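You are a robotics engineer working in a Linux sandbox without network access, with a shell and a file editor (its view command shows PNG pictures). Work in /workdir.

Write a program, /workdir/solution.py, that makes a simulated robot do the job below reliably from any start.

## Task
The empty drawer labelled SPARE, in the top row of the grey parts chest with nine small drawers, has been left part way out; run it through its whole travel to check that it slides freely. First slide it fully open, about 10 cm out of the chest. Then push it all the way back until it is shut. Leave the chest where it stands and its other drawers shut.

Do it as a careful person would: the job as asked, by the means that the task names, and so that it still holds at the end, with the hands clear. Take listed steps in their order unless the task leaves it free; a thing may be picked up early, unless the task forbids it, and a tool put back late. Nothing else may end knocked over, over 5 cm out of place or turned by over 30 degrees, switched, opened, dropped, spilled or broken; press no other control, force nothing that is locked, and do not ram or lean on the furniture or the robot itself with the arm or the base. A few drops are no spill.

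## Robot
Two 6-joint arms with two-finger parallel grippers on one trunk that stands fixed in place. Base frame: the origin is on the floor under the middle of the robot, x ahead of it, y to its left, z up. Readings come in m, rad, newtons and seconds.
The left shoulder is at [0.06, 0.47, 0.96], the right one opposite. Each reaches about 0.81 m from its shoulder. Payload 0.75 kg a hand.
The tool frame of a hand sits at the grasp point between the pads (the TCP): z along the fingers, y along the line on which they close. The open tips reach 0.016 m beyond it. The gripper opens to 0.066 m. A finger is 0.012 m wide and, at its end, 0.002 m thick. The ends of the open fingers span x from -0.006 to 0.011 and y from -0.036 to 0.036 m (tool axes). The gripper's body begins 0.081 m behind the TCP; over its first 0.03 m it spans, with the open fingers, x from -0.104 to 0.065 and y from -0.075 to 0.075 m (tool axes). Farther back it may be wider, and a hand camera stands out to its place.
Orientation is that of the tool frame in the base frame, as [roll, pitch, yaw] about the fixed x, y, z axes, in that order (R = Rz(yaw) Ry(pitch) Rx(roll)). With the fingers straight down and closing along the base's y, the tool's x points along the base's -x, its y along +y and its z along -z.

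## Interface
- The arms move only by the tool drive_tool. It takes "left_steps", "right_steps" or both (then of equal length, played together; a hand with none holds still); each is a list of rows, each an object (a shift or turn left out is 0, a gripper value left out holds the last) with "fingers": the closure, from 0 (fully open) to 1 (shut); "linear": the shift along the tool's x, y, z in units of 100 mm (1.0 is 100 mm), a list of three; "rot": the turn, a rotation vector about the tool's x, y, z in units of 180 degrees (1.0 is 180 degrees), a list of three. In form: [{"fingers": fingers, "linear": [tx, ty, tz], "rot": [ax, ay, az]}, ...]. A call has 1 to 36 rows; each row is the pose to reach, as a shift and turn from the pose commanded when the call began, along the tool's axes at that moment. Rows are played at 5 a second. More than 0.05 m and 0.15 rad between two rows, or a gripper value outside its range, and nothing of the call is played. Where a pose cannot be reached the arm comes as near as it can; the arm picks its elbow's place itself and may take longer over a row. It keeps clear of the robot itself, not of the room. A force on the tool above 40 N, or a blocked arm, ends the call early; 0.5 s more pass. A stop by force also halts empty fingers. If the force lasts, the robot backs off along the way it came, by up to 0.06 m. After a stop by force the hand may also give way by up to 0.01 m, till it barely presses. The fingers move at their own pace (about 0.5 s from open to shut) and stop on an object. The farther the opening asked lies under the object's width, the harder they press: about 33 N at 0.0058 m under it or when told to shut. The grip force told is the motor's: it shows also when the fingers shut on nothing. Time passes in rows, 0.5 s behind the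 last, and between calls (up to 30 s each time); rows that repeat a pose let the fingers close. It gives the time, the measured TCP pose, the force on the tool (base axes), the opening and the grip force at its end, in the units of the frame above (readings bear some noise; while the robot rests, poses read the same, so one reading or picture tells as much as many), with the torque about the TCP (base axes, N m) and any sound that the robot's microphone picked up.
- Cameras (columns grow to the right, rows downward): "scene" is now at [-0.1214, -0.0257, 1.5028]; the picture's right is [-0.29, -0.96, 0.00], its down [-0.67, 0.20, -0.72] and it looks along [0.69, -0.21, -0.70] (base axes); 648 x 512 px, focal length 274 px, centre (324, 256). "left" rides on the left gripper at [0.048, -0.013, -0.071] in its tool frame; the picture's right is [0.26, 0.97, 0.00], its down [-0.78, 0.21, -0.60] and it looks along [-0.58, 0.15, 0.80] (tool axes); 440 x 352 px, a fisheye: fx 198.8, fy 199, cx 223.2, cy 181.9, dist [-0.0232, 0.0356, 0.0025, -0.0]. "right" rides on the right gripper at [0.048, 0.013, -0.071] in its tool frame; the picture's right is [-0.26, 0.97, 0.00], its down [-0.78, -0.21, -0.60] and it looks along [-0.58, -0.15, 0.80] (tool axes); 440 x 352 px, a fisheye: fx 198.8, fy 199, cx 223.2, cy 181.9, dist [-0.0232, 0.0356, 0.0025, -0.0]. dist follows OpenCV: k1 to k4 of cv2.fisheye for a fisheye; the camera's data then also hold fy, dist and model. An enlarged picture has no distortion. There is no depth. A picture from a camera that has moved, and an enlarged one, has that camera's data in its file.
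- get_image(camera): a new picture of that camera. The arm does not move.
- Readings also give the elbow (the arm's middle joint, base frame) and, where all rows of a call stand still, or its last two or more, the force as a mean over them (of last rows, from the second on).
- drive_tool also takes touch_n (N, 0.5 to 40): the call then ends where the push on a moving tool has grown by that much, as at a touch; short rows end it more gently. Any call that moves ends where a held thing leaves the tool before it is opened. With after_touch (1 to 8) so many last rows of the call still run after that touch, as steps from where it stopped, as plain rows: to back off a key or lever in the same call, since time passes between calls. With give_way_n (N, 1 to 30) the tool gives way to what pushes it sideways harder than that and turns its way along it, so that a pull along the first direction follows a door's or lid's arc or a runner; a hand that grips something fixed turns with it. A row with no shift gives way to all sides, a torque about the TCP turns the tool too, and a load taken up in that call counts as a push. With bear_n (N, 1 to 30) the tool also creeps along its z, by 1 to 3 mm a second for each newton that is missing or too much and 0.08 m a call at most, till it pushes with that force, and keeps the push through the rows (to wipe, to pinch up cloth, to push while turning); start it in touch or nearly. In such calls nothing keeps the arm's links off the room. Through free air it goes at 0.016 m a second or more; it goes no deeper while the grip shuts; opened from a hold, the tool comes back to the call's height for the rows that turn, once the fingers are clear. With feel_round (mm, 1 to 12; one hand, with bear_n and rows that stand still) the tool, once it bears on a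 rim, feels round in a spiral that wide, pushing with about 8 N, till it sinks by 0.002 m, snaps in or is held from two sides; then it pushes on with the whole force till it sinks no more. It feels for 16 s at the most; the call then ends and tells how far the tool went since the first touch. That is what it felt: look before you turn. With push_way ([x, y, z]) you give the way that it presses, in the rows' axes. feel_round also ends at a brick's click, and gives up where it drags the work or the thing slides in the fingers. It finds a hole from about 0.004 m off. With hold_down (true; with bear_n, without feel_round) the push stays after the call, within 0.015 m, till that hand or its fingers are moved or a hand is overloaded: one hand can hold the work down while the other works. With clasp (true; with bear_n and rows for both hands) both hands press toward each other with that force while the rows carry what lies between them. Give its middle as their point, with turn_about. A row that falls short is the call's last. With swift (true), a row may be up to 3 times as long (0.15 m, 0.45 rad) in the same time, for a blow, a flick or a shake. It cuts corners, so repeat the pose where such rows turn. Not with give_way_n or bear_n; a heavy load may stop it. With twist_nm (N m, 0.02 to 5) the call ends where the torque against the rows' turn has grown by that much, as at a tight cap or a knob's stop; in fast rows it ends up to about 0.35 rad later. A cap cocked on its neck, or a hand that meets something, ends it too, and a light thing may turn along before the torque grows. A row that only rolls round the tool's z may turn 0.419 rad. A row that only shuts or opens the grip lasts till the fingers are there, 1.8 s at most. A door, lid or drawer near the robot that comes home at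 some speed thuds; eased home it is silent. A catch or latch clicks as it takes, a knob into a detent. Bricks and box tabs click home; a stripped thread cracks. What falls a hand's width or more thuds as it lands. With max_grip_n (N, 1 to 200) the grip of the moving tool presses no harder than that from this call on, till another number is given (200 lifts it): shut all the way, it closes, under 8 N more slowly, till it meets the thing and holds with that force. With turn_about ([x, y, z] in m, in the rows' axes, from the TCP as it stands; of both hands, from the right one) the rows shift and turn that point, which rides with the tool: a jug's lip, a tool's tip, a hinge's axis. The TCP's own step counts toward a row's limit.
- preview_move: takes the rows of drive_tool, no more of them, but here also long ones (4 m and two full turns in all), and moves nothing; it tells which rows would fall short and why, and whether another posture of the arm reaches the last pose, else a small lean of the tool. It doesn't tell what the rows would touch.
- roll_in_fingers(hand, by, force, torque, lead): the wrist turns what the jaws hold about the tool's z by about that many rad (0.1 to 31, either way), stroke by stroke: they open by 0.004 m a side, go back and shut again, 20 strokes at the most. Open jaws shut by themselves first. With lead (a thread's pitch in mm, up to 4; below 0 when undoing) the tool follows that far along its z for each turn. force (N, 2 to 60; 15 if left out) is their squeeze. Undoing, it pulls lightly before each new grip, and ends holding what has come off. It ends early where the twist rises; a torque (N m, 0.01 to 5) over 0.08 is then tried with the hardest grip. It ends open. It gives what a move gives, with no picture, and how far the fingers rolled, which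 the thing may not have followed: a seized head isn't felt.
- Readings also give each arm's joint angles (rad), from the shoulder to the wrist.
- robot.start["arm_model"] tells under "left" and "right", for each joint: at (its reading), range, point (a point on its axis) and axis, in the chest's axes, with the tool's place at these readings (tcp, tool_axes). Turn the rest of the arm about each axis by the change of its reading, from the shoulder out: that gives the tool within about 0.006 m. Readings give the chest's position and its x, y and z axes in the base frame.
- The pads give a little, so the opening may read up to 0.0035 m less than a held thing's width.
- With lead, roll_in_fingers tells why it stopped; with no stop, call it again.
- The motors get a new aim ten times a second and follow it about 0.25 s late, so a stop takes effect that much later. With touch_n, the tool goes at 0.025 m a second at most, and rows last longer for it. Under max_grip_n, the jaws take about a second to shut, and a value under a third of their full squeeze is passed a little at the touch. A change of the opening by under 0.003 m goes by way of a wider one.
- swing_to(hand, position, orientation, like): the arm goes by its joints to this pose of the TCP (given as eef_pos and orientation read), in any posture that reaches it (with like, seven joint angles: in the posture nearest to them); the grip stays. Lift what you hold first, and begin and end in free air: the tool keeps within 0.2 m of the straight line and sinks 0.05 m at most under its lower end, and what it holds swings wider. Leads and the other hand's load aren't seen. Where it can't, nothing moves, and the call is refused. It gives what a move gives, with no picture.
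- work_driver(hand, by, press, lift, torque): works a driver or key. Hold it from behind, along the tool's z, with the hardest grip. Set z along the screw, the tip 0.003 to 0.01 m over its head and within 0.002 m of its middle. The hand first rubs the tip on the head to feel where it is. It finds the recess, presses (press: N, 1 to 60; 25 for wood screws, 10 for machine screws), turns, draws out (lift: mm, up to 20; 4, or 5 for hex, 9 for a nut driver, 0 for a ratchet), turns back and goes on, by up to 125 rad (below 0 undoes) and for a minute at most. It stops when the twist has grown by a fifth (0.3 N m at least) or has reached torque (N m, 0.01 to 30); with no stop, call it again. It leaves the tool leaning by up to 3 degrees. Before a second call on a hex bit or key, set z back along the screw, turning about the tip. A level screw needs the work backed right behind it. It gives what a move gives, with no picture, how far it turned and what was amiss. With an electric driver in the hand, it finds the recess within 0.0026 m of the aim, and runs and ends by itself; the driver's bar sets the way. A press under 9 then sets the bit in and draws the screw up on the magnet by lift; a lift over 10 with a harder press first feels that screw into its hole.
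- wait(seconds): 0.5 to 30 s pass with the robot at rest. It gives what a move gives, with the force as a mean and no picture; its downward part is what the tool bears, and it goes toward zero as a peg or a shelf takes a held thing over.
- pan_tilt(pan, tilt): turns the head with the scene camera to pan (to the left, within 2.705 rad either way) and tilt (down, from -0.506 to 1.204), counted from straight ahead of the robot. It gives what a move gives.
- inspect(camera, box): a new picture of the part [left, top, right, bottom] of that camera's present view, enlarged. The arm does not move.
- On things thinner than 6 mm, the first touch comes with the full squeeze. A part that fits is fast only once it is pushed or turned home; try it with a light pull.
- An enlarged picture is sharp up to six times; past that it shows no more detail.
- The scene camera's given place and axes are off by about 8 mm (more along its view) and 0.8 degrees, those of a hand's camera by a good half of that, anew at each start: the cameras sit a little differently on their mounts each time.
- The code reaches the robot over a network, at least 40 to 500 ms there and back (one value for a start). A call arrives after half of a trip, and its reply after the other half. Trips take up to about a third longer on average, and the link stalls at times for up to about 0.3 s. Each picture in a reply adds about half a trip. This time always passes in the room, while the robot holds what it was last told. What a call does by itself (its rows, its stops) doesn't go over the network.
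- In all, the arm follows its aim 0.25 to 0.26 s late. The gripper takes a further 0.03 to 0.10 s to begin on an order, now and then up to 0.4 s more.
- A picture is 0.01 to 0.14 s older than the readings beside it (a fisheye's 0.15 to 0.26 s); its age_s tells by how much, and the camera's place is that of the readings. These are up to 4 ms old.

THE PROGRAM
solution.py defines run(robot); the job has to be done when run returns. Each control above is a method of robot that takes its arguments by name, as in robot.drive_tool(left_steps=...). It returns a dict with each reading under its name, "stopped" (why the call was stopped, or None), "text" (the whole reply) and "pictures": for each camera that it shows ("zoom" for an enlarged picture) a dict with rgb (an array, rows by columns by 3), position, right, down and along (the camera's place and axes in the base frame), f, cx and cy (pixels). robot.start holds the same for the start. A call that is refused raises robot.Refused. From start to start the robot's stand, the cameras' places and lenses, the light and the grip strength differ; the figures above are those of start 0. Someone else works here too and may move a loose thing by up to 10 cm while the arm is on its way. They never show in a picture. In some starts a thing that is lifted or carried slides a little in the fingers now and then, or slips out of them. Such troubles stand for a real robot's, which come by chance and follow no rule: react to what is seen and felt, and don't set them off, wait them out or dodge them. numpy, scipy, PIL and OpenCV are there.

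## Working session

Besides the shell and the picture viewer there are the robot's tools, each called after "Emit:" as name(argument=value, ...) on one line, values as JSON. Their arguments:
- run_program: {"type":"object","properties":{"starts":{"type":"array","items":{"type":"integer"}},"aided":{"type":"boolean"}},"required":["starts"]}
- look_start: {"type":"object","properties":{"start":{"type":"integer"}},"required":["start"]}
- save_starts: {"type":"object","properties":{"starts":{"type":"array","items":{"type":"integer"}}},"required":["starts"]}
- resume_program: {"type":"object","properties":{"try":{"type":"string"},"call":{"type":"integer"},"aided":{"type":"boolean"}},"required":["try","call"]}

Start 0 reads:
clock: 0.0
left_eef_pos: [0.2693, 0.1092, 1.0867]
left_orientation: [3.131, -0.007, 3.14]
left_force: [-0.2, 1.7, 0.1]
left_torque: [-0.01, 0.06, 0.01]
left_width: 0.0661
left_grasp_force: 0.1
left_joint angles: [1.045, 0.218, 0.0, 1.197, 0.002, 1.738, 1.042]
left_elbow: [0.1219, 0.3639, 1.2399]
right_eef_pos: [0.3261, -0.1386, 1.0516]
right_orientation: [-3.136, -0.007, -3.138]
right_force: [0.0, -0.2, 0.8]
right_torque: [-0.03, -0.01, 0.01]
right_width: 0.0661
right_grasp_force: 0.1
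right_joint angles: [0.894, 0.234, 0.0, 1.293, 0.002, 1.625, 0.89]
right_elbow: [0.1401, -0.3711, 1.2381]
chest position: [0.0, 0.0, 0.96]
chest axes: [[1.0, -0.0002, 0.0], [0.0002, 1.0, 0.0], [0.0, 0.0, 1.0]]
head pan, tilt: [-0.291, 0.773]
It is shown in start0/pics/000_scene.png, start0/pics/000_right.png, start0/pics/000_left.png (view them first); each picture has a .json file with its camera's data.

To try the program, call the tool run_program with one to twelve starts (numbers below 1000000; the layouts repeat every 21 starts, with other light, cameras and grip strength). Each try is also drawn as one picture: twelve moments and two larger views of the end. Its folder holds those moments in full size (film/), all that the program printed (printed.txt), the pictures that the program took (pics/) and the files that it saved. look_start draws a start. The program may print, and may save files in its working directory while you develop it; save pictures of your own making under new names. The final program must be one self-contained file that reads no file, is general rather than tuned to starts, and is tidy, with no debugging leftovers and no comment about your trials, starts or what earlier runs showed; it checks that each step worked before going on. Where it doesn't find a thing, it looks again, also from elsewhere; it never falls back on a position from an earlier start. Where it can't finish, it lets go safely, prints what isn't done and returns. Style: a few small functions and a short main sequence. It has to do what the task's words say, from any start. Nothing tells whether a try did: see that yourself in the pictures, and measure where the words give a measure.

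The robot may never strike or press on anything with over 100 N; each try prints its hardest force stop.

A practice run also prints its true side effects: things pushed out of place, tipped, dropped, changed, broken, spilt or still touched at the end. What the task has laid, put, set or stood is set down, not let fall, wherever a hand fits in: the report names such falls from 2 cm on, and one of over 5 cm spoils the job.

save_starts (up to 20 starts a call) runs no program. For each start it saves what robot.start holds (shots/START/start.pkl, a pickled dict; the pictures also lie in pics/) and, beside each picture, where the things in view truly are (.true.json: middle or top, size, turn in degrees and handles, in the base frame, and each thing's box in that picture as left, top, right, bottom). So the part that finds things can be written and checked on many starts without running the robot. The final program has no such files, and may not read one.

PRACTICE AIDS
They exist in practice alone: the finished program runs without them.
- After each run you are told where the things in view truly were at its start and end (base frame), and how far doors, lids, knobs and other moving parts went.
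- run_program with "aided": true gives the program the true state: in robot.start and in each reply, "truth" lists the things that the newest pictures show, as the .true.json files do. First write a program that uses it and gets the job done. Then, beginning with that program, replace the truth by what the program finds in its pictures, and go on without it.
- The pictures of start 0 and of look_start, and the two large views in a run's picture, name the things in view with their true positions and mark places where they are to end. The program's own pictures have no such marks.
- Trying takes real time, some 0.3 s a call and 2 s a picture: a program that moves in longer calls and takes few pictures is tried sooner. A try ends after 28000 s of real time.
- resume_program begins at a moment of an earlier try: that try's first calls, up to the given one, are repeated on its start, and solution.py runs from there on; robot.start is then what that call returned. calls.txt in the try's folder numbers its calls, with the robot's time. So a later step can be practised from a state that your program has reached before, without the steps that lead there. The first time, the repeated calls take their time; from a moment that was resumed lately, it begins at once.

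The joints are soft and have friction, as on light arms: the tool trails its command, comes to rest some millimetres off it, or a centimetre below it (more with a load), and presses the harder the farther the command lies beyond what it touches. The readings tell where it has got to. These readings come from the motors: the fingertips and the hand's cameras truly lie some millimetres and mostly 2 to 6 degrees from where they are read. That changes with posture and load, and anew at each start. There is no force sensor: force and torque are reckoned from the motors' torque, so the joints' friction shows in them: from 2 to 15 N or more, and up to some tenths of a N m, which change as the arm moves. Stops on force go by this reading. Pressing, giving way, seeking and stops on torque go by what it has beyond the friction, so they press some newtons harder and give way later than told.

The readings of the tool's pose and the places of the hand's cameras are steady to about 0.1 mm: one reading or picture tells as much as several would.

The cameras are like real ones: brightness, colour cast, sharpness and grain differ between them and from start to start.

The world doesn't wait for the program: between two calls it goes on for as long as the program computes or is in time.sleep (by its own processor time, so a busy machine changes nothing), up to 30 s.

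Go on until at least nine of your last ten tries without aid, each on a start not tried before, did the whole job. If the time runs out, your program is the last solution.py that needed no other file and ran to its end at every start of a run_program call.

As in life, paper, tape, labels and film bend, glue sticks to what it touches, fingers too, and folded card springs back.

```bash
cd /workdir; ls -laR . | head -50; cat start0/pics/*.json
```

```text
.:
total 16
drwxr-xr-x  4 agent agent 4096 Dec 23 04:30 .
drwxr-xr-x 22 root  root  4096 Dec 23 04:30 ..
drwxr-xr-x  2 agent agent 4096 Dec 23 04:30 pics
drwxr-xr-x  3 agent agent 4096 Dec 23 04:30 start0

./pics:
total 8
drwxr-xr-x 2 agent agent 4096 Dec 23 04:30 .
drwxr-xr-x 4 agent agent 4096 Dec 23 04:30 ..

./start0:
total 12
drwxr-xr-x 3 agent agent 4096 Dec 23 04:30 .
drwxr-xr-x 4 agent agent 4096 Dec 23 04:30 ..
drwxr-xr-x 2 agent agent 4096 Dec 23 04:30 pics

./start0/pics:
total 888
drwxr-xr-x 2 agent agent   4096 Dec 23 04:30 .
drwxr-xr-x 3 agent agent   4096 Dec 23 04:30 ..
-rw-r--r-- 1 agent agent    267 Jan  1  1970 000_left.json
-rw-r--r-- 1 agent agent 232741 Jan  1  1970 000_left.png
-rw-r--r-- 1 agent agent    275 Jan  1  1970 000_right.json
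-rw-r--r-- 1 agent agent 180142 Jan  1  1970 000_right.png
-rw-r--r-- 1 agent agent    200 Jan  1  1970 000_scene.json
-rw-r--r-- 1 agent agent 472657 Jan  1  1970 000_scene.png
{"position": [0.221, 0.0958, 1.1584], "right": [-0.2538, 0.9671, 0.0124], "down": [0.78, 0.1971, 0.594], "along": [0.572, 0.1604, -0.8044], "f": 198.8, "cx": 223.2, "cy": 181.9, "fy": 199.0, "dist": [-0.0232, 0.0356, 0.0025, -0.0], "model": "fisheye", "age_s": 0.196}{"position": [0.2783, -0.1254, 1.1229], "right": [0.2529, 0.9675, -0.0063], "down": [0.7801, -0.2002, 0.5928], "along": [0.5723, -0.1548, -0.8053], "f": 198.8, "cx": 223.2, "cy": 181.9, "fy": 199.0, "dist": [-0.0232, 0.0356, 0.0025, -0.0], "model": "fisheye", "age_s": 0.201}{"position": [-0.1214, -0.0257, 1.5028], "right": [-0.2879, -0.9577, 0.0], "down": [-0.6686, 0.201, -0.7159], "along": [0.6856, -0.2061, -0.6982], "f": 274.2, "cx": 324.0, "cy": 256.0, "age_s": 0.041}
```

View /workdir/start0/pics/000_scene.png

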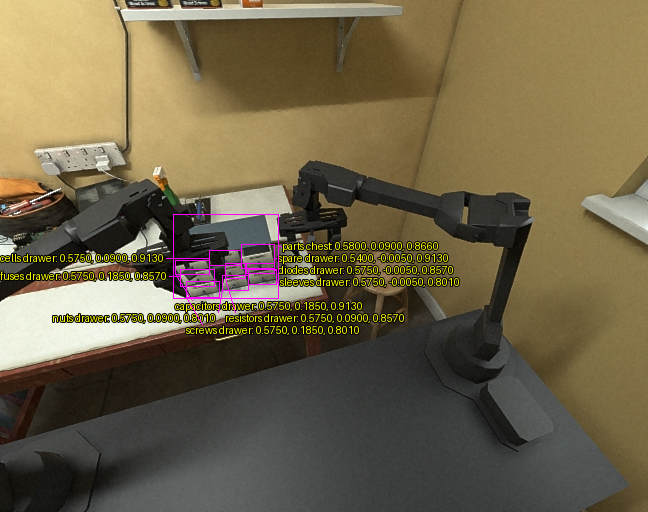

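View /workdir/start0/pics/000_right.png

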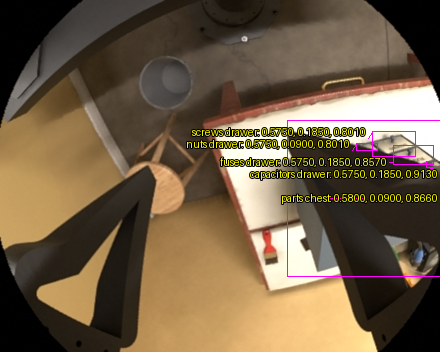

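View /workdir/start0/pics/000_left.png

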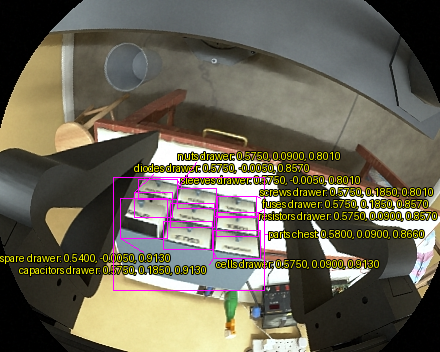

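Emit:
save_starts(starts=[0,1,2,3,4,5,6,7,8,9,10,11,12,13,14,15,16,17,18,19])

```text
shots/0: start.pkl, pics/000_scene.true.json, pics/000_right.true.json, pics/000_left.true.json
shots/1: start.pkl, pics/000_scene.true.json, pics/000_right.true.json, pics/000_left.true.json
shots/2: start.pkl, pics/000_scene.true.json, pics/000_right.true.json, pics/000_left.true.json
shots/3: start.pkl, pics/000_scene.true.json, pics/000_right.true.json, pics/000_left.true.json
shots/4: start.pkl, pics/000_scene.true.json, pics/000_right.true.json, pics/000_left.true.json
shots/5: start.pkl, pics/000_scene.true.json, pics/000_right.true.json, pics/000_left.true.json
shots/6: start.pkl, pics/000_scene.true.json, pics/000_right.true.json, pics/000_left.true.json
shots/7: start.pkl, pics/000_scene.true.json, pics/000_right.true.json, pics/000_left.true.json
shots/8: start.pkl, pics/000_scene.true.json, pics/000_right.true.json, pics/000_left.true.json
shots/9: start.pkl, pics/000_scene.true.json, pics/000_right.true.json, pics/000_left.true.json
shots/10: start.pkl, pics/000_scene.true.json, pics/000_right.true.json, pics/000_left.true.json
shots/11: start.pkl, pics/000_scene.true.json, pics/000_right.true.json, pics/000_left.true.json
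shots/12: start.pkl, pics/000_scene.true.json, pics/000_right.true.json, pics/000_left.true.json
shots/13: start.pkl, pics/000_scene.true.json, pics/000_right.true.json, pics/000_left.true.json
shots/14: start.pkl, pics/000_scene.true.json, pics/000_right.true.json, pics/000_left.true.json
shots/15: start.pkl, pics/000_scene.true.json, pics/000_right.true.json, pics/000_left.true.json
shots/16: start.pkl, pics/000_scene.true.json, pics/000_right.true.json, pics/000_left.true.json
shots/17: start.pkl, pics/000_scene.true.json, pics/000_right.true.json, pics/000_left.true.json
shots/18: start.pkl, pics/000_scene.true.json, pics/000_right.true.json, pics/000_left.true.json
shots/19: start.pkl, pics/000_scene.true.json, pics/000_right.true.json, pics/000_left.true.json
```

```bash
cd /workdir; cat shots/0/pics/000_scene.true.json; echo; python3 -c "
import pickle
s=pickle.load(open('shots/0/start.pkl','rb'))
for k,v in s.items():
    if k=='pictures':
        for c,p in v.items(): print(c,{a:(b if a!='rgb' else b.shape) for a,b in p.items()})
    else: print(k,repr(v))
"; nproc; free -g; python3 -V; pip list 2>/dev/null
```

```text
{"time_s": 0.0, "things": [{"name": "spare drawer", "centre": [0.54, -0.005, 0.913], "handles": [[0.458, -0.005, 0.914]], "moves": "slides", "axis": [-1.0, 0.0, 0.0], "now": 0.035, "shut_open": [0.0, 0.105], "box": [241, 244, 274, 268]}, {"name": "diodes drawer", "centre": [0.575, -0.005, 0.857], "handles": [[0.493, -0.005, 0.858]], "moves": "slides", "axis": [-1.0, 0.0, 0.0], "now": 0.0, "shut_open": [0.0, 0.105], "box": [246, 263, 274, 273]}, {"name": "cells drawer", "centre": [0.575, 0.09, 0.913], "handles": [[0.493, 0.09, 0.914]], "moves": "slides", "axis": [-1.0, 0.0, 0.0], "now": 0.0, "shut_open": [0.0, 0.105], "box": [209, 250, 241, 265]},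 {"name": "capacitors drawer", "centre": [0.575, 0.185, 0.913], "handles": [[0.493, 0.185, 0.914]], "moves": "slides", "axis": [-1.0, 0.0, 0.0], "now": 0.0, "shut_open": [0.0, 0.105], "box": [175, 260, 209, 274]}, {"name": "sleeves drawer", "centre": [0.575, -0.005, 0.801], "handles": [[0.493, -0.005, 0.802]], "moves": "slides", "axis": [-1.0, 0.0, 0.0], "now": -0.0, "shut_open": [0.0, 0.105], "box": [248, 269, 276, 284]}, {"name": "resistors drawer", "centre": [0.575, 0.09, 0.857], "handles": [[0.493, 0.09, 0.858]], "moves": "slides", "axis": [-1.0, 0.0, 0.0], "now": 0.0, "shut_open": [0.0, 0.105], "box": [225, 263, 245, 278]}, {"name": "parts chest", "centre": [0.58, 0.09, 0.866], "size": [0.29, 0.15, 0.172], "yaw": -90.0, "tilt": 0, "foot_top_z": [0.78, 0.952], "box": [173, 214, 278, 298]}, {"name": "fuses drawer", "centre": [0.575, 0.185, 0.857], "handles": [[0.493, 0.185, 0.858]], "moves": "slides", "axis": [-1.0, 0.0, 0.0], "now": 0.0, "shut_open": [0.0, 0.105], "box": [180, 269, 214, 286]}, {"name": "nuts drawer", "centre": [0.575, 0.09, 0.801], "handles": [[0.493, 0.09, 0.802]], "moves": "slides", "axis": [-1.0, 0.0, 0.0], "now": 0.0, "shut_open": [0.0, 0.105], "box": [222, 275, 248, 290]}, {"name": "screws drawer", "centre": [0.575, 0.185, 0.801], "handles": [[0.493, 0.185, 0.802]], "moves": "slides", "axis": [-1.0, 0.0, 0.0], "now": 0.0, "shut_open": [0.0, 0.105], "box": [186, 281, 219, 297]}]}
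stopped None
text 'clock: 0.0\nleft_eef_pos: [0.2693, 0.1092, 1.0867]\nleft_orientation: [3.131, -0.007, 3.14]\nleft_force: [-0.2, 1.7, 0.1]\nleft_torque: [-0.01, 0.06, 0.01]\nleft_width: 0.0661\nleft_grasp_force: 0.1\nleft_joint angles: [1.045, 0.218, 0.0, 1.197, 0.002, 1.738, 1.042]\nleft_elbow: [0.1219, 0.3639, 1.2399]\nright_eef_pos: [0.3261, -0.1386, 1.0516]\nright_orientation: [-3.136, -0.007, -3.138]\nright_force: [0.0, -0.2, 0.8]\nright_torque: [-0.03, -0.01, 0.01]\nright_width: 0.0661\nright_grasp_force: 0.1\nright_joint angles: [0.894, 0.234, 0.0, 1.293, 0.002, 1.625, 0.89]\nright_elbow: [0.1401, -0.3711, 1.2381]\nchest position: [0.0, 0.0, 0.96]\nchest axes: [[1.0, -0.0002, 0.0], [0.0002, 1.0, 0.0], [0.0, 0.0, 1.0]]\nhead pan, tilt: [-0.291, 0.773]'
clock 0.0
left_eef_pos [0.2693, 0.1092, 1.0867]
left_orientation [3.131, -0.007, 3.14]
left_force [-0.2, 1.7, 0.1]
left_torque [-0.01, 0.06, 0.01]
left_width 0.0661
left_grasp_force 0.1
left_joint angles [1.045, 0.218, 0.0, 1.197, 0.002, 1.738, 1.042]
left_elbow [0.1219, 0.3639, 1.2399]
right_eef_pos [0.3261, -0.1386, 1.0516]
right_orientation [-3.136, -0.007, -3.138]
right_force [0.0, -0.2, 0.8]
right_torque [-0.03, -0.01, 0.01]
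right_width 0.0661
right_grasp_force 0.1
right_joint angles [0.894, 0.234, 0.0, 1.293, 0.002, 1.625, 0.89]
right_elbow [0.1401, -0.3711, 1.2381]
chest position [0.0, 0.0, 0.96]
chest axes [[1.0, -0.0002, 0.0], [0.0002, 1.0, 0.0], [0.0, 0.0, 1.0]]
head pan, tilt [-0.291, 0.773]
scene {'position': array([-0.1214, -0.0257,  1.5028]), 'right': array([-0.2879, -0.9577,  0.    ]), 'down': array([-0.6686,  0.201 , -0.7159]), 'along': array([ 0.6856, -0.2061, -0.6982]), 'f': 274.2, 'cx': 324.0, 'cy': 256.0, 'age_s': 0.041, 'rgb': (512, 648, 3)}
right {'position': array([ 0.2783, -0.1254,  1.1229]), 'right': array([ 0.2529,  0.9675, -0.0063]), 'down': array([ 0.7801, -0.2002,  0.5928]), 'along': array([ 0.5723, -0.1548, -0.8053]), 'f': 198.8, 'cx': 223.2, 'cy': 181.9, 'fy': 199.0, 'dist': array([-0.0232,  0.0356,  0.0025, -0.    ]), 'model': 'fisheye', 'age_s': 0.201, 'rgb': (352, 440, 3)}
left {'position': array([0.221 , 0.0958, 1.1584]), 'right': array([-0.2538,  0.9671,  0.0124]), 'down': array([0.78  , 0.1971, 0.594 ]), 'along': array([ 0.572 ,  0.1604, -0.8044]), 'f': 198.8, 'cx': 223.2, 'cy': 181.9, 'fy': 199.0, 'dist': array([-0.0232,  0.0356,  0.0025, -0.    ]), 'model': 'fisheye', 'age_s': 0.196, 'rgb': (352, 440, 3)}
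arm_model {'left': {'at': [1.04493, 0.21764, 0.0, 1.19799, 0.00175, 1.73817, 1.04249], 'range': [[-3.05433, 3.05433], [-1.81514, 1.22173], [0.0, 0.0], [0.03491, 3.10669], [-3.05433, 3.05433], [-1.8326, 2.19911], [-3.05433, 3.05433]], 'point': [[0.06, 0.47, -0.0481], [0.06, 0.47, 0.0], [0.06, 0.47, 0.0], [0.1217, 0.3637, 0.2801], [0.2209, 0.1928, 0.311], [0.2705, 0.1074, 0.3264], [0.2697, 0.1084, 0.2217]], 'axis': [[0.0, 0.0, -1.0], [0.8649, 0.502, 0.0], [0.0, 0.0, 0.0], [0.8649, 0.502, 0.0], [-0.496, 0.8545, -0.1546], [0.865, 0.5018, -0.0017], [0.0076, -0.0098, 0.9999]], 'slides': [False, False, False, False, False, False, False], 'tcp': [0.2691, 0.1093, 0.1267], 'tool_axes': [[-1.0, 0.0018, 0.0068], [0.0018, 1.0, 0.0097], [-0.0068, 0.0098, -0.9999]]}, 'right': {'at': [0.89378, 0.23353, 0.0, 1.29277, 0.00192, 1.62473, 0.88959], 'range': [[-3.05433, 3.05433], [-1.81514, 1.22173], [0.0, 0.0], [0.03491, 3.10669], [-3.05433, 3.05433], [-1.8326, 2.19911], [-3.05433, 3.05433]], 'point': [[0.06, -0.47, -0.048], [0.06, -0.47, 0.0], [0.06, -0.47, 0.0], [0.1398, -0.3707, 0.2781], [0.2649, -0.215, 0.287], [0.3275, -0.1371, 0.2915], [0.3268, -0.1378, 0.1867]], 'axis': [[0.0, 0.0, 1.0], [-0.7795, 0.6265, 0.0], [0.0, 0.0, 0.0], [-0.7795, 0.6265, 0.0], [0.6258, 0.7787, 0.0446], [-0.7795, 0.6264, 0.0019], [-0.0073, -0.0061, -1.0]], 'slides': [False, False, False, False, False, False, False], 'tcp': [0.3261, -0.1384, 0.0917], 'tool_axes': [[-1.0, -0.0034, 0.0066], [-0.0035, 1.0, -0.0061], [-0.0065, -0.0061, -1.0]]}}
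2
               total        used        free      shared  buff/cache   available
Mem:               3           0           3           0           0           3
Swap:              0           0           0
Python 3.13.15
```

Emit:
save_starts(starts=[20,21,22,23,24,25,26,27,28,29,30,31,32,33,34,35,36,37,38,39])

```text
shots/20: start.pkl, pics/000_scene.true.json, pics/000_right.true.json, pics/000_left.true.json
shots/21: start.pkl, pics/000_scene.true.json, pics/000_right.true.json, pics/000_left.true.json
shots/22: start.pkl, pics/000_scene.true.json, pics/000_right.true.json, pics/000_left.true.json
shots/23: start.pkl, pics/000_scene.true.json, pics/000_right.true.json, pics/000_left.true.json
shots/24: start.pkl, pics/000_scene.true.json, pics/000_right.true.json, pics/000_left.true.json
shots/25: start.pkl, pics/000_scene.true.json, pics/000_right.true.json, pics/000_left.true.json
shots/26: start.pkl, pics/000_scene.true.json, pics/000_right.true.json, pics/000_left.true.json
shots/27: start.pkl, pics/000_scene.true.json, pics/000_right.true.json, pics/000_left.true.json
shots/28: start.pkl, pics/000_scene.true.json, pics/000_right.true.json, pics/000_left.true.json
shots/29: start.pkl, pics/000_scene.true.json, pics/000_right.true.json, pics/000_left.true.json
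shots/30: start.pkl, pics/000_scene.true.json, pics/000_right.true.json, pics/000_left.true.json
shots/31: start.pkl, pics/000_scene.true.json, pics/000_right.true.json, pics/000_left.true.json
shots/32: start.pkl, pics/000_scene.true.json, pics/000_right.true.json, pics/000_left.true.json
shots/33: start.pkl, pics/000_scene.true.json, pics/000_right.true.json, pics/000_left.true.json
shots/34: start.pkl, pics/000_scene.true.json, pics/000_right.true.json, pics/000_left.true.json
shots/35: start.pkl, pics/000_scene.true.json, pics/000_right.true.json, pics/000_left.true.json
shots/36: start.pkl, pics/000_scene.true.json, pics/000_right.true.json, pics/000_left.true.json
shots/37: start.pkl, pics/000_scene.true.json, pics/000_right.true.json, pics/000_left.true.json
shots/38: start.pkl, pics/000_scene.true.json, pics/000_right.true.json, pics/000_left.true.json
shots/39: start.pkl, pics/000_scene.true.json, pics/000_right.true.json, pics/000_left.true.json
```

```bash
cd /workdir; mkdir -p dev; cat > dev/summ.py <<'E'
import pickle,json,glob,numpy as np
from PIL import Image,ImageDraw
ims=[]
for i in range(40):
    s=pickle.load(open(f'shots/{i}/start.pkl','rb'))
    T={}
    for c in ['scene','left','right']:
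        for t in json.load(open(f'shots/{i}/pics/000_{c}.true.json'))['things']: T[t['name']]=t
    ch=T.get('parts chest'); sp=T.get('spare drawer')
    print(i,ch and (ch['centre'],ch['size'],ch['yaw']),sp and (sp['handles'],sp['now'],sp['shut_open']),[n for n in T if 'drawer' not in n and n!='parts chest'],s['left_eef_pos'],s['right_eef_pos'],s['head pan, tilt'],s['chest position'], s['pictures']['scene']['position'],s['pictures']['scene']['f'])
    ims.append(s['pictures']['scene']['rgb'])
for k in range(4):
    W=Image.new('RGB',(648*3,512*2))
    for j in range(6):
        im=Image.fromarray(ims[k*6+j]); ImageDraw.Draw(im).text((5,5),str(k*6+j),fill='red')
        W.paste(im,(648*(j%3),512*(j//3)))
    W.save(f'dev/m{k}.png')
E
python3 dev/summ.py; python3 -c "import cv2,scipy,numpy;print(cv2.__version__,scipy.__version__,numpy.__version__)"
```

```text
0 ([0.58, 0.09, 0.866], [0.29, 0.15, 0.172], -90.0) ([[0.458, -0.005, 0.914]], 0.035, [0.0, 0.105]) [] [0.2693, 0.1092, 1.0867] [0.3261, -0.1386, 1.0516] [-0.291, 0.773] [0.0, 0.0, 0.96] [-0.1214 -0.0257  1.5028] 274.2
4.12.0 1.16.1 2.3.5Traceback (most recent call last):
  File "/workdir/dev/summ.py", line 10, in <module>
    print(i,ch and (ch['centre'],ch['size'],ch['yaw']),sp and (sp['handles'],sp['now'],sp['shut_open']),[n for n in T if 'drawer' not in n and n!='parts chest'],s['left_eef_pos'],s['right_eef_pos'],s['head pan, tilt'],s['chest position'], s['pictures']['scene']['position'],s['pictures']['scene']['f'])
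                                                                                                                                                                                                      ~^^^^^^^^^^^^^^^^^^
KeyError: 'head pan, tilt'
```

```bash
cd /workdir; sed -i "s/s\['head pan, tilt'\]/s.get('head pan, tilt')/" dev/summ.py; python3 dev/summ.py; python3 -c "
import pickle
s=pickle.load(open('shots/1/start.pkl','rb'));print(s['text'])"
```

```text
0 ([0.58, 0.09, 0.866], [0.29, 0.15, 0.172], -90.0) ([[0.458, -0.005, 0.914]], 0.035, [0.0, 0.105]) [] [0.2693, 0.1092, 1.0867] [0.3261, -0.1386, 1.0516] [-0.291, 0.773] [0.0, 0.0, 0.96] [-0.1214 -0.0257  1.5028] 274.2
1 ([0.63, 0.14, 0.866], [0.29, 0.15, 0.172], -90.0) ([[0.508, 0.045, 0.914]], 0.035, [0.0, 0.105]) ['battery'] [0.3107, 0.1704, 1.1064] [0.3347, -0.1128, 1.0198] None [0.0001, -0.0002, 0.9601] [-0.0775  0.4261  1.2671] 703.4
2 ([0.63, 0.09, 0.866], [0.29, 0.15, 0.172], -90.0) ([[0.508, -0.005, 0.914]], 0.035, [0.0, 0.105]) [] [0.3123, 0.1675, 1.0808] [0.3197, -0.1507, 1.0209] [-0.333, 0.75] [-0.0002, -0.0002, 0.9598] [-0.1215 -0.0295  1.5047] 304.3
3 ([0.58, 0.09, 0.866], [0.29, 0.15, 0.172], -90.0) ([[0.458, -0.005, 0.914]], 0.035, [0.0, 0.105]) [] [0.2744, 0.0937, 1.0756] [0.3345, -0.1153, 1.0192] [0.005, 0.838] [0.0001, 0.0001, 0.96] [-1.212e-01  6.000e-04  1.497e+00] 309.0
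4 ([0.63, 0.14, 0.866], [0.29, 0.15, 0.172], -90.0) ([[0.508, 0.045, 0.914]], 0.035, [0.0, 0.105]) [] [0.3613, 0.2114, 1.0552] [0.3275, -0.1349, 1.0207] [-0.061, 0.661] [0.0002, 0.0001, 0.9598] [-0.1125 -0.0058  1.513 ] 244.3
5 ([0.63, 0.09, 0.866], [0.29, 0.15, 0.172], -90.0) ([[0.508, -0.005, 0.914]], 0.035, [0.0, 0.105]) [] [0.3256, 0.1394, 1.0587] [0.3226, -0.1455, 1.0209] None [-0.0001, -0.0002, 0.9601] [ 0.1936 -0.5416  1.3617] 703.4
6 ([0.58, 0.09, 0.866], [0.29, 0.15, 0.172], -90.0) ([[0.458, -0.005, 0.914]], 0.035, [0.0, 0.105]) [] [0.2704, 0.1053, 1.0611] [0.329, -0.1299, 1.0204] [0.267, 0.576] [-0.0001, -0.0, 0.9598] [-0.1126  0.0258  1.5213] 264.8
7 ([0.63, 0.14, 0.866], [0.29, 0.15, 0.172], -90.0) ([[0.508, 0.045, 0.914]], 0.035, [0.0, 0.105]) [] [0.3188, 0.1543, 1.0207] [0.3379, -0.1046, 1.0196] None [-0.0001, 0.0002, 0.9599] [0.1603 0.5386 1.3796] 703.4
8 ([0.63, 0.09, 0.866], [0.29, 0.15, 0.172], -90.0) ([[0.508, -0.005, 0.914]], 0.035, [0.0, 0.105]) [] [0.3724, 0.191, 1.0206] [0.3303, -0.1272, 1.0199] [-0.079, 0.499] [0.0001, 0.0002, 0.9601] [-0.1071 -0.0079  1.5289] 278.5
9 ([0.58, 0.09, 0.866], [0.29, 0.15, 0.172], -90.0) ([[0.458, -0.005, 0.914]], 0.035, [0.0, 0.105]) [] [0.2781, 0.0831, 1.0744] [0.3148, -0.1623, 1.0933] [-0.044, 0.695] [-0.0001, 0.0001, 0.9602] [-0.1139 -0.004   1.5099] 253.8
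10 ([0.63, 0.14, 0.866], [0.29, 0.15, 0.172], -90.0) ([[0.508, 0.045, 0.914]], 0.035, [0.0, 0.105]) [] [0.3215, 0.1489, 1.0435] [0.3318, -0.1244, 1.0411] [0.098, 0.59] [0.0, 0.0002, 0.9601] [-0.11    0.0095  1.52  ] 295.8
11 ([0.63, 0.09, 0.866], [0.29, 0.15, 0.172], -90.0) ([[0.508, -0.005, 0.914]], 0.035, [0.0, 0.105]) [] [0.3329, 0.1213, 1.0203] [0.3279, -0.1332, 1.0202] [0.206, 0.597] [0.0001, -0.0, 0.96] [-0.1118  0.0199  1.5192] 269.9
12 ([0.63, 0.14, 0.866], [0.29, 0.15, 0.172], -90.0) ([[0.508, 0.045, 0.914]], 0.035, [0.0, 0.105]) [] [0.3191, 0.1541, 1.0201] [0.3257, -0.1387, 1.0206] [0.068, 0.593] [0.0001, 0.0, 0.96] [-0.1099  0.0066  1.5195] 304.9
13 ([0.63, 0.09, 0.866], [0.29, 0.15, 0.172], -90.0) ([[0.508, -0.005, 0.914]], 0.035, [0.0, 0.105]) [] [0.3225, 0.1459, 1.0207] [0.3277, -0.1342, 1.0202] None [-0.0001, -0.0001, 0.9601] [ 0.3394 -0.615   1.2474] 703.4
14 ([0.63, 0.14, 0.866], [0.29, 0.15, 0.172], -90.0) ([[0.508, 0.045, 0.914]], 0.035, [0.0, 0.105]) [] [0.3121, 0.1666, 1.0939] [0.3369, -0.109, 1.0199] [0.295, 0.747] [0.0001, 0.0001, 0.9598] [-0.1202  0.0265  1.5051] 298.1
15 ([0.63, 0.09, 0.866], [0.29, 0.15, 0.172], -90.0) ([[0.508, -0.005, 0.914]], 0.035, [0.0, 0.105]) [] [0.3221, 0.1462, 1.021] [0.3224, -0.1459, 1.021] [-0.375, 0.517] [0.0, -0.0002, 0.9602] [-0.1142 -0.0365  1.5272] 253.6
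16 ([0.63, 0.14, 0.866], [0.29, 0.15, 0.172], -90.0) ([[0.508, 0.045, 0.914]], 0.035, [0.0, 0.105]) [] [0.3216, 0.1483, 1.0208] [0.2716, -0.1019, 1.0677] [-0.047, 0.546] [-0.0, -0.0001, 0.9599] [-0.1082 -0.0047  1.5242] 290.9
17 None ([[0.508, -0.005, 0.914]], 0.035, [0.0, 0.105]) [] [0.2605, 0.128, 1.1054] [0.3169, -0.1583, 1.0868] None [-0.0001, -0.0001, 0.96] [ 0.6492 -0.6043  1.2256] 703.4
18 ([0.63, 0.14, 0.866], [0.29, 0.15, 0.172], -90.0) ([[0.508, 0.045, 0.914]], 0.035, [0.0, 0.105]) ['battery'] [0.3058, 0.1801, 1.1169] [0.341, -0.0953, 1.0198] None [0.0001, 0.0001, 0.9598] [-0.0674  0.4524  1.2552] 703.4
19 ([0.63, 0.09, 0.866], [0.29, 0.15, 0.172], -90.0) ([[0.508, -0.005, 0.914]], 0.035, [0.0, 0.105]) [] [0.3329, 0.1216, 1.047] [0.3177, -0.1568, 1.0824] None [-0.0, -0.0, 0.9601] [0.0023 0.7535 1.5637] 703.4
20 ([0.63, 0.09, 0.866], [0.29, 0.15, 0.172], -90.0) ([[0.508, -0.005, 0.914]], 0.035, [0.0, 0.105]) [] [0.3138, 0.1655, 1.1094] [0.3197, -0.1527, 1.0448] [0.054, 0.546] [0.0001, -0.0001, 0.96] [-0.1083  0.0054  1.5242] 335.2
21 ([0.58, 0.09, 0.866], [0.29, 0.15, 0.172], -90.0) ([[0.458, -0.005, 0.914]], 0.035, [0.0, 0.105]) [] [0.3292, 0.1306, 1.0201] [0.2655, -0.117, 1.0808] None [0.0001, -0.0001, 0.9602] [ 0.1153 -0.5293  1.3557] 703.4
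22 ([0.63, 0.14, 0.866], [0.29, 0.15, 0.172], -90.0) ([[0.508, 0.045, 0.914]], 0.035, [0.0, 0.105]) [] [0.313, 0.1659, 1.0738] [0.2728, -0.0978, 1.0639] [0.014, 0.627] [0.0001, -0.0001, 0.9598] [-1.1090e-01  1.4000e-03  1.5164e+00] 306.1
23 ([0.63, 0.09, 0.866], [0.29, 0.15, 0.172], -90.0) ([[0.508, -0.005, 0.914]], 0.035, [0.0, 0.105]) [] [0.3218, 0.1478, 1.0204] [0.2649, -0.1169, 1.076] None [-0.0001, -0.0, 0.9599] [ 0.2649 -0.5998  1.2341] 703.4
24 ([0.58, 0.09, 0.866], [0.29, 0.15, 0.172], -90.0) ([[0.458, -0.005, 0.914]], 0.035, [0.0, 0.105]) [] [0.3738, 0.1869, 1.0203] [0.3183, -0.1551, 1.0539] [-0.297, 0.649] [0.0001, 0.0001, 0.9599] [-0.116  -0.0278  1.5142] 286.5
25 ([0.63, 0.14, 0.866], [0.29, 0.15, 0.172], -90.0) ([[0.508, 0.045, 0.914]], 0.035, [0.0, 0.105]) [] [0.3177, 0.1573, 1.044] [0.3443, -0.0821, 1.0198] [0.26, 0.705] [-0.0, -0.0, 0.9599] [-0.1174  0.0239  1.5088] 283.0
26 ([0.63, 0.09, 0.866], [0.29, 0.15, 0.172], -90.0) ([[0.508, -0.005, 0.914]], 0.035, [0.0, 0.105]) [] [0.3282, 0.1329, 1.0204] [0.3114, -0.1675, 1.0541] [0.03, 0.717] [-0.0002, -0.0001, 0.96] [-0.1149  0.0027  1.5078] 256.2
27 ([0.58, 0.09, 0.866], [0.29, 0.15, 0.172], -90.0) ([[0.458, -0.005, 0.914]], 0.035, [0.0, 0.105]) [] [0.3151, 0.1623, 1.1082] [0.3659, -0.2021, 1.0207] [-0.084, 0.763] [0.0001, 0.0001, 0.96] [-0.1174 -0.0075  1.5036] 317.7
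28 ([0.63, 0.14, 0.866], [0.29, 0.15, 0.172], -90.0) ([[0.508, 0.045, 0.914]], 0.035, [0.0, 0.105]) [] [0.3497, 0.2297, 1.0838] [0.3247, -0.1411, 1.0638] None [-0.0, 0.0002, 0.9598] [ 0.3013 -0.5685  1.2759] 703.4
29 ([0.63, 0.09, 0.866], [0.29, 0.15, 0.172], -90.0) ([[0.508, -0.005, 0.914]], 0.035, [0.0, 0.105]) [] [0.3212, 0.1493, 1.0205] [0.3644, -0.2053, 1.047] [-0.234, 0.539] [0.0002, -0.0001, 0.9599] [-0.1106 -0.0229  1.5249] 265.5
30 ([0.58, 0.09, 0.866], [0.29, 0.15, 0.172], -90.0) ([[0.458, -0.005, 0.914]], 0.035, [0.0, 0.105]) [] [0.3323, 0.1235, 1.0206] [0.2636, -0.1209, 1.0727] None [0.0, -0.0001, 0.9601] [0.3907 0.6344 1.2504] 703.4
31 ([0.63, 0.14, 0.866], [0.29, 0.15, 0.172], -90.0) ([[0.508, 0.045, 0.914]], 0.035, [0.0, 0.105]) [] [0.3211, 0.1496, 1.0555] [0.3332, -0.1195, 1.0198] [0.37, 0.693] [0.0001, 0.0001, 0.9599] [-0.12    0.0337  1.5102] 320.8
32 ([0.63, 0.09, 0.866], [0.29, 0.15, 0.172], -90.0) ([[0.508, -0.005, 0.914]], 0.035, [0.0, 0.105]) [] [0.271, 0.105, 1.0916] [0.3318, -0.123, 1.02] None [0.0, 0.0001, 0.9602] [0.1143 0.4475 1.4219] 703.4
33 ([0.63, 0.14, 0.866], [0.29, 0.15, 0.172], -90.0) ([[0.508, 0.045, 0.914]], 0.035, [0.0, 0.105]) [] [0.3193, 0.1538, 1.0202] [0.2819, -0.0683, 1.0674] None [-0.0002, 0.0, 0.9599] [ 0.128  -0.4618  1.3761] 703.4
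34 ([0.63, 0.09, 0.866], [0.29, 0.15, 0.172], -90.0) ([[0.508, -0.005, 0.914]], 0.035, [0.0, 0.105]) [] [0.2692, 0.1082, 1.0714] [0.3958, -0.2088, 1.02] None [-0.0001, -0.0001, 0.96] [ 0.54   -0.1539  1.6828] 703.4
35 ([0.63, 0.14, 0.866], [0.29, 0.15, 0.172], -90.0) ([[0.508, 0.045, 0.914]], 0.035, [0.0, 0.105]) [] [0.3704, 0.1938, 1.0209] [0.2765, -0.0868, 1.0611] [0.237, 0.843] [0.0001, 0.0001, 0.96] [-0.1239  0.0201  1.4965] 289.3
36 ([0.63, 0.09, 0.866], [0.29, 0.15, 0.172], -90.0) ([[0.508, -0.005, 0.914]], 0.035, [0.0, 0.105]) [] [0.3193, 0.1541, 1.0566] [0.3288, -0.131, 1.0207] [0.075, 0.773] [0.0001, 0.0, 0.9599] [-0.1178  0.0067  1.5027] 296.1
37 ([0.63, 0.14, 0.866], [0.29, 0.15, 0.172], -90.0) ([[0.508, 0.045, 0.914]], 0.035, [0.0, 0.105]) [] [0.2651, 0.1179, 1.0913] [0.3435, -0.0867, 1.0408] None [0.0, -0.0, 0.96] [-0.0397  0.4726  1.2291] 703.4
38 ([0.63, 0.09, 0.866], [0.29, 0.15, 0.172], -90.0) ([[0.508, -0.005, 0.914]], 0.035, [0.0, 0.105]) [] [0.3354, 0.1131, 1.0206] [0.3228, -0.1448, 1.0209] [-0.276, 0.602] [0.0002, 0.0, 0.9601] [-0.1134 -0.0265  1.5184] 259.2
39 ([0.63, 0.14, 0.866], [0.29, 0.15, 0.172], -90.0) ([[0.508, 0.045, 0.914]], 0.035, [0.0, 0.105]) [] [0.3579, 0.2166, 1.0212] [0.3379, -0.1056, 1.0201] [-0.141, 0.557] [-0.0001, 0.0001, 0.96] [-0.1095 -0.014   1.5233] 331.8
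clock: 0.0
left_eef_pos: [0.3107, 0.1704, 1.1064]
left_orientation: [3.133, -0.007, -3.141]
left_force: [-0.3, 0.5, 0.1]
left_torque: [-0.03, -0.01, 0.0]
left_width: 0.0661
left_grasp_force: 0.0
left_joint angles: [0.874, 0.131, 0.0, 1.25, 0.002, 1.772, 0.873]
left_elbow: [0.1229, 0.3951, 1.2501]
right_eef_pos: [0.3347, -0.1128, 1.0198]
right_orientation: [-3.131, -0.009, -3.14]
right_force: [-0.1, 0.1, -0.3]
right_torque: [0.0, -0.03, 0.02]
right_width: 0.0661
right_grasp_force: 0.1
right_joint angles: [0.915, 0.33, 0.0, 1.258, 0.002, 1.567, 0.913]
right_elbow: [0.1539, -0.3482, 1.2253]
chest position: [0.0001, -0.0002, 0.9601]
chest axes: [[1.0, 0.0, 0.0], [0.0, 1.0, 0.0], [0.0, 0.0, 1.0]]
```

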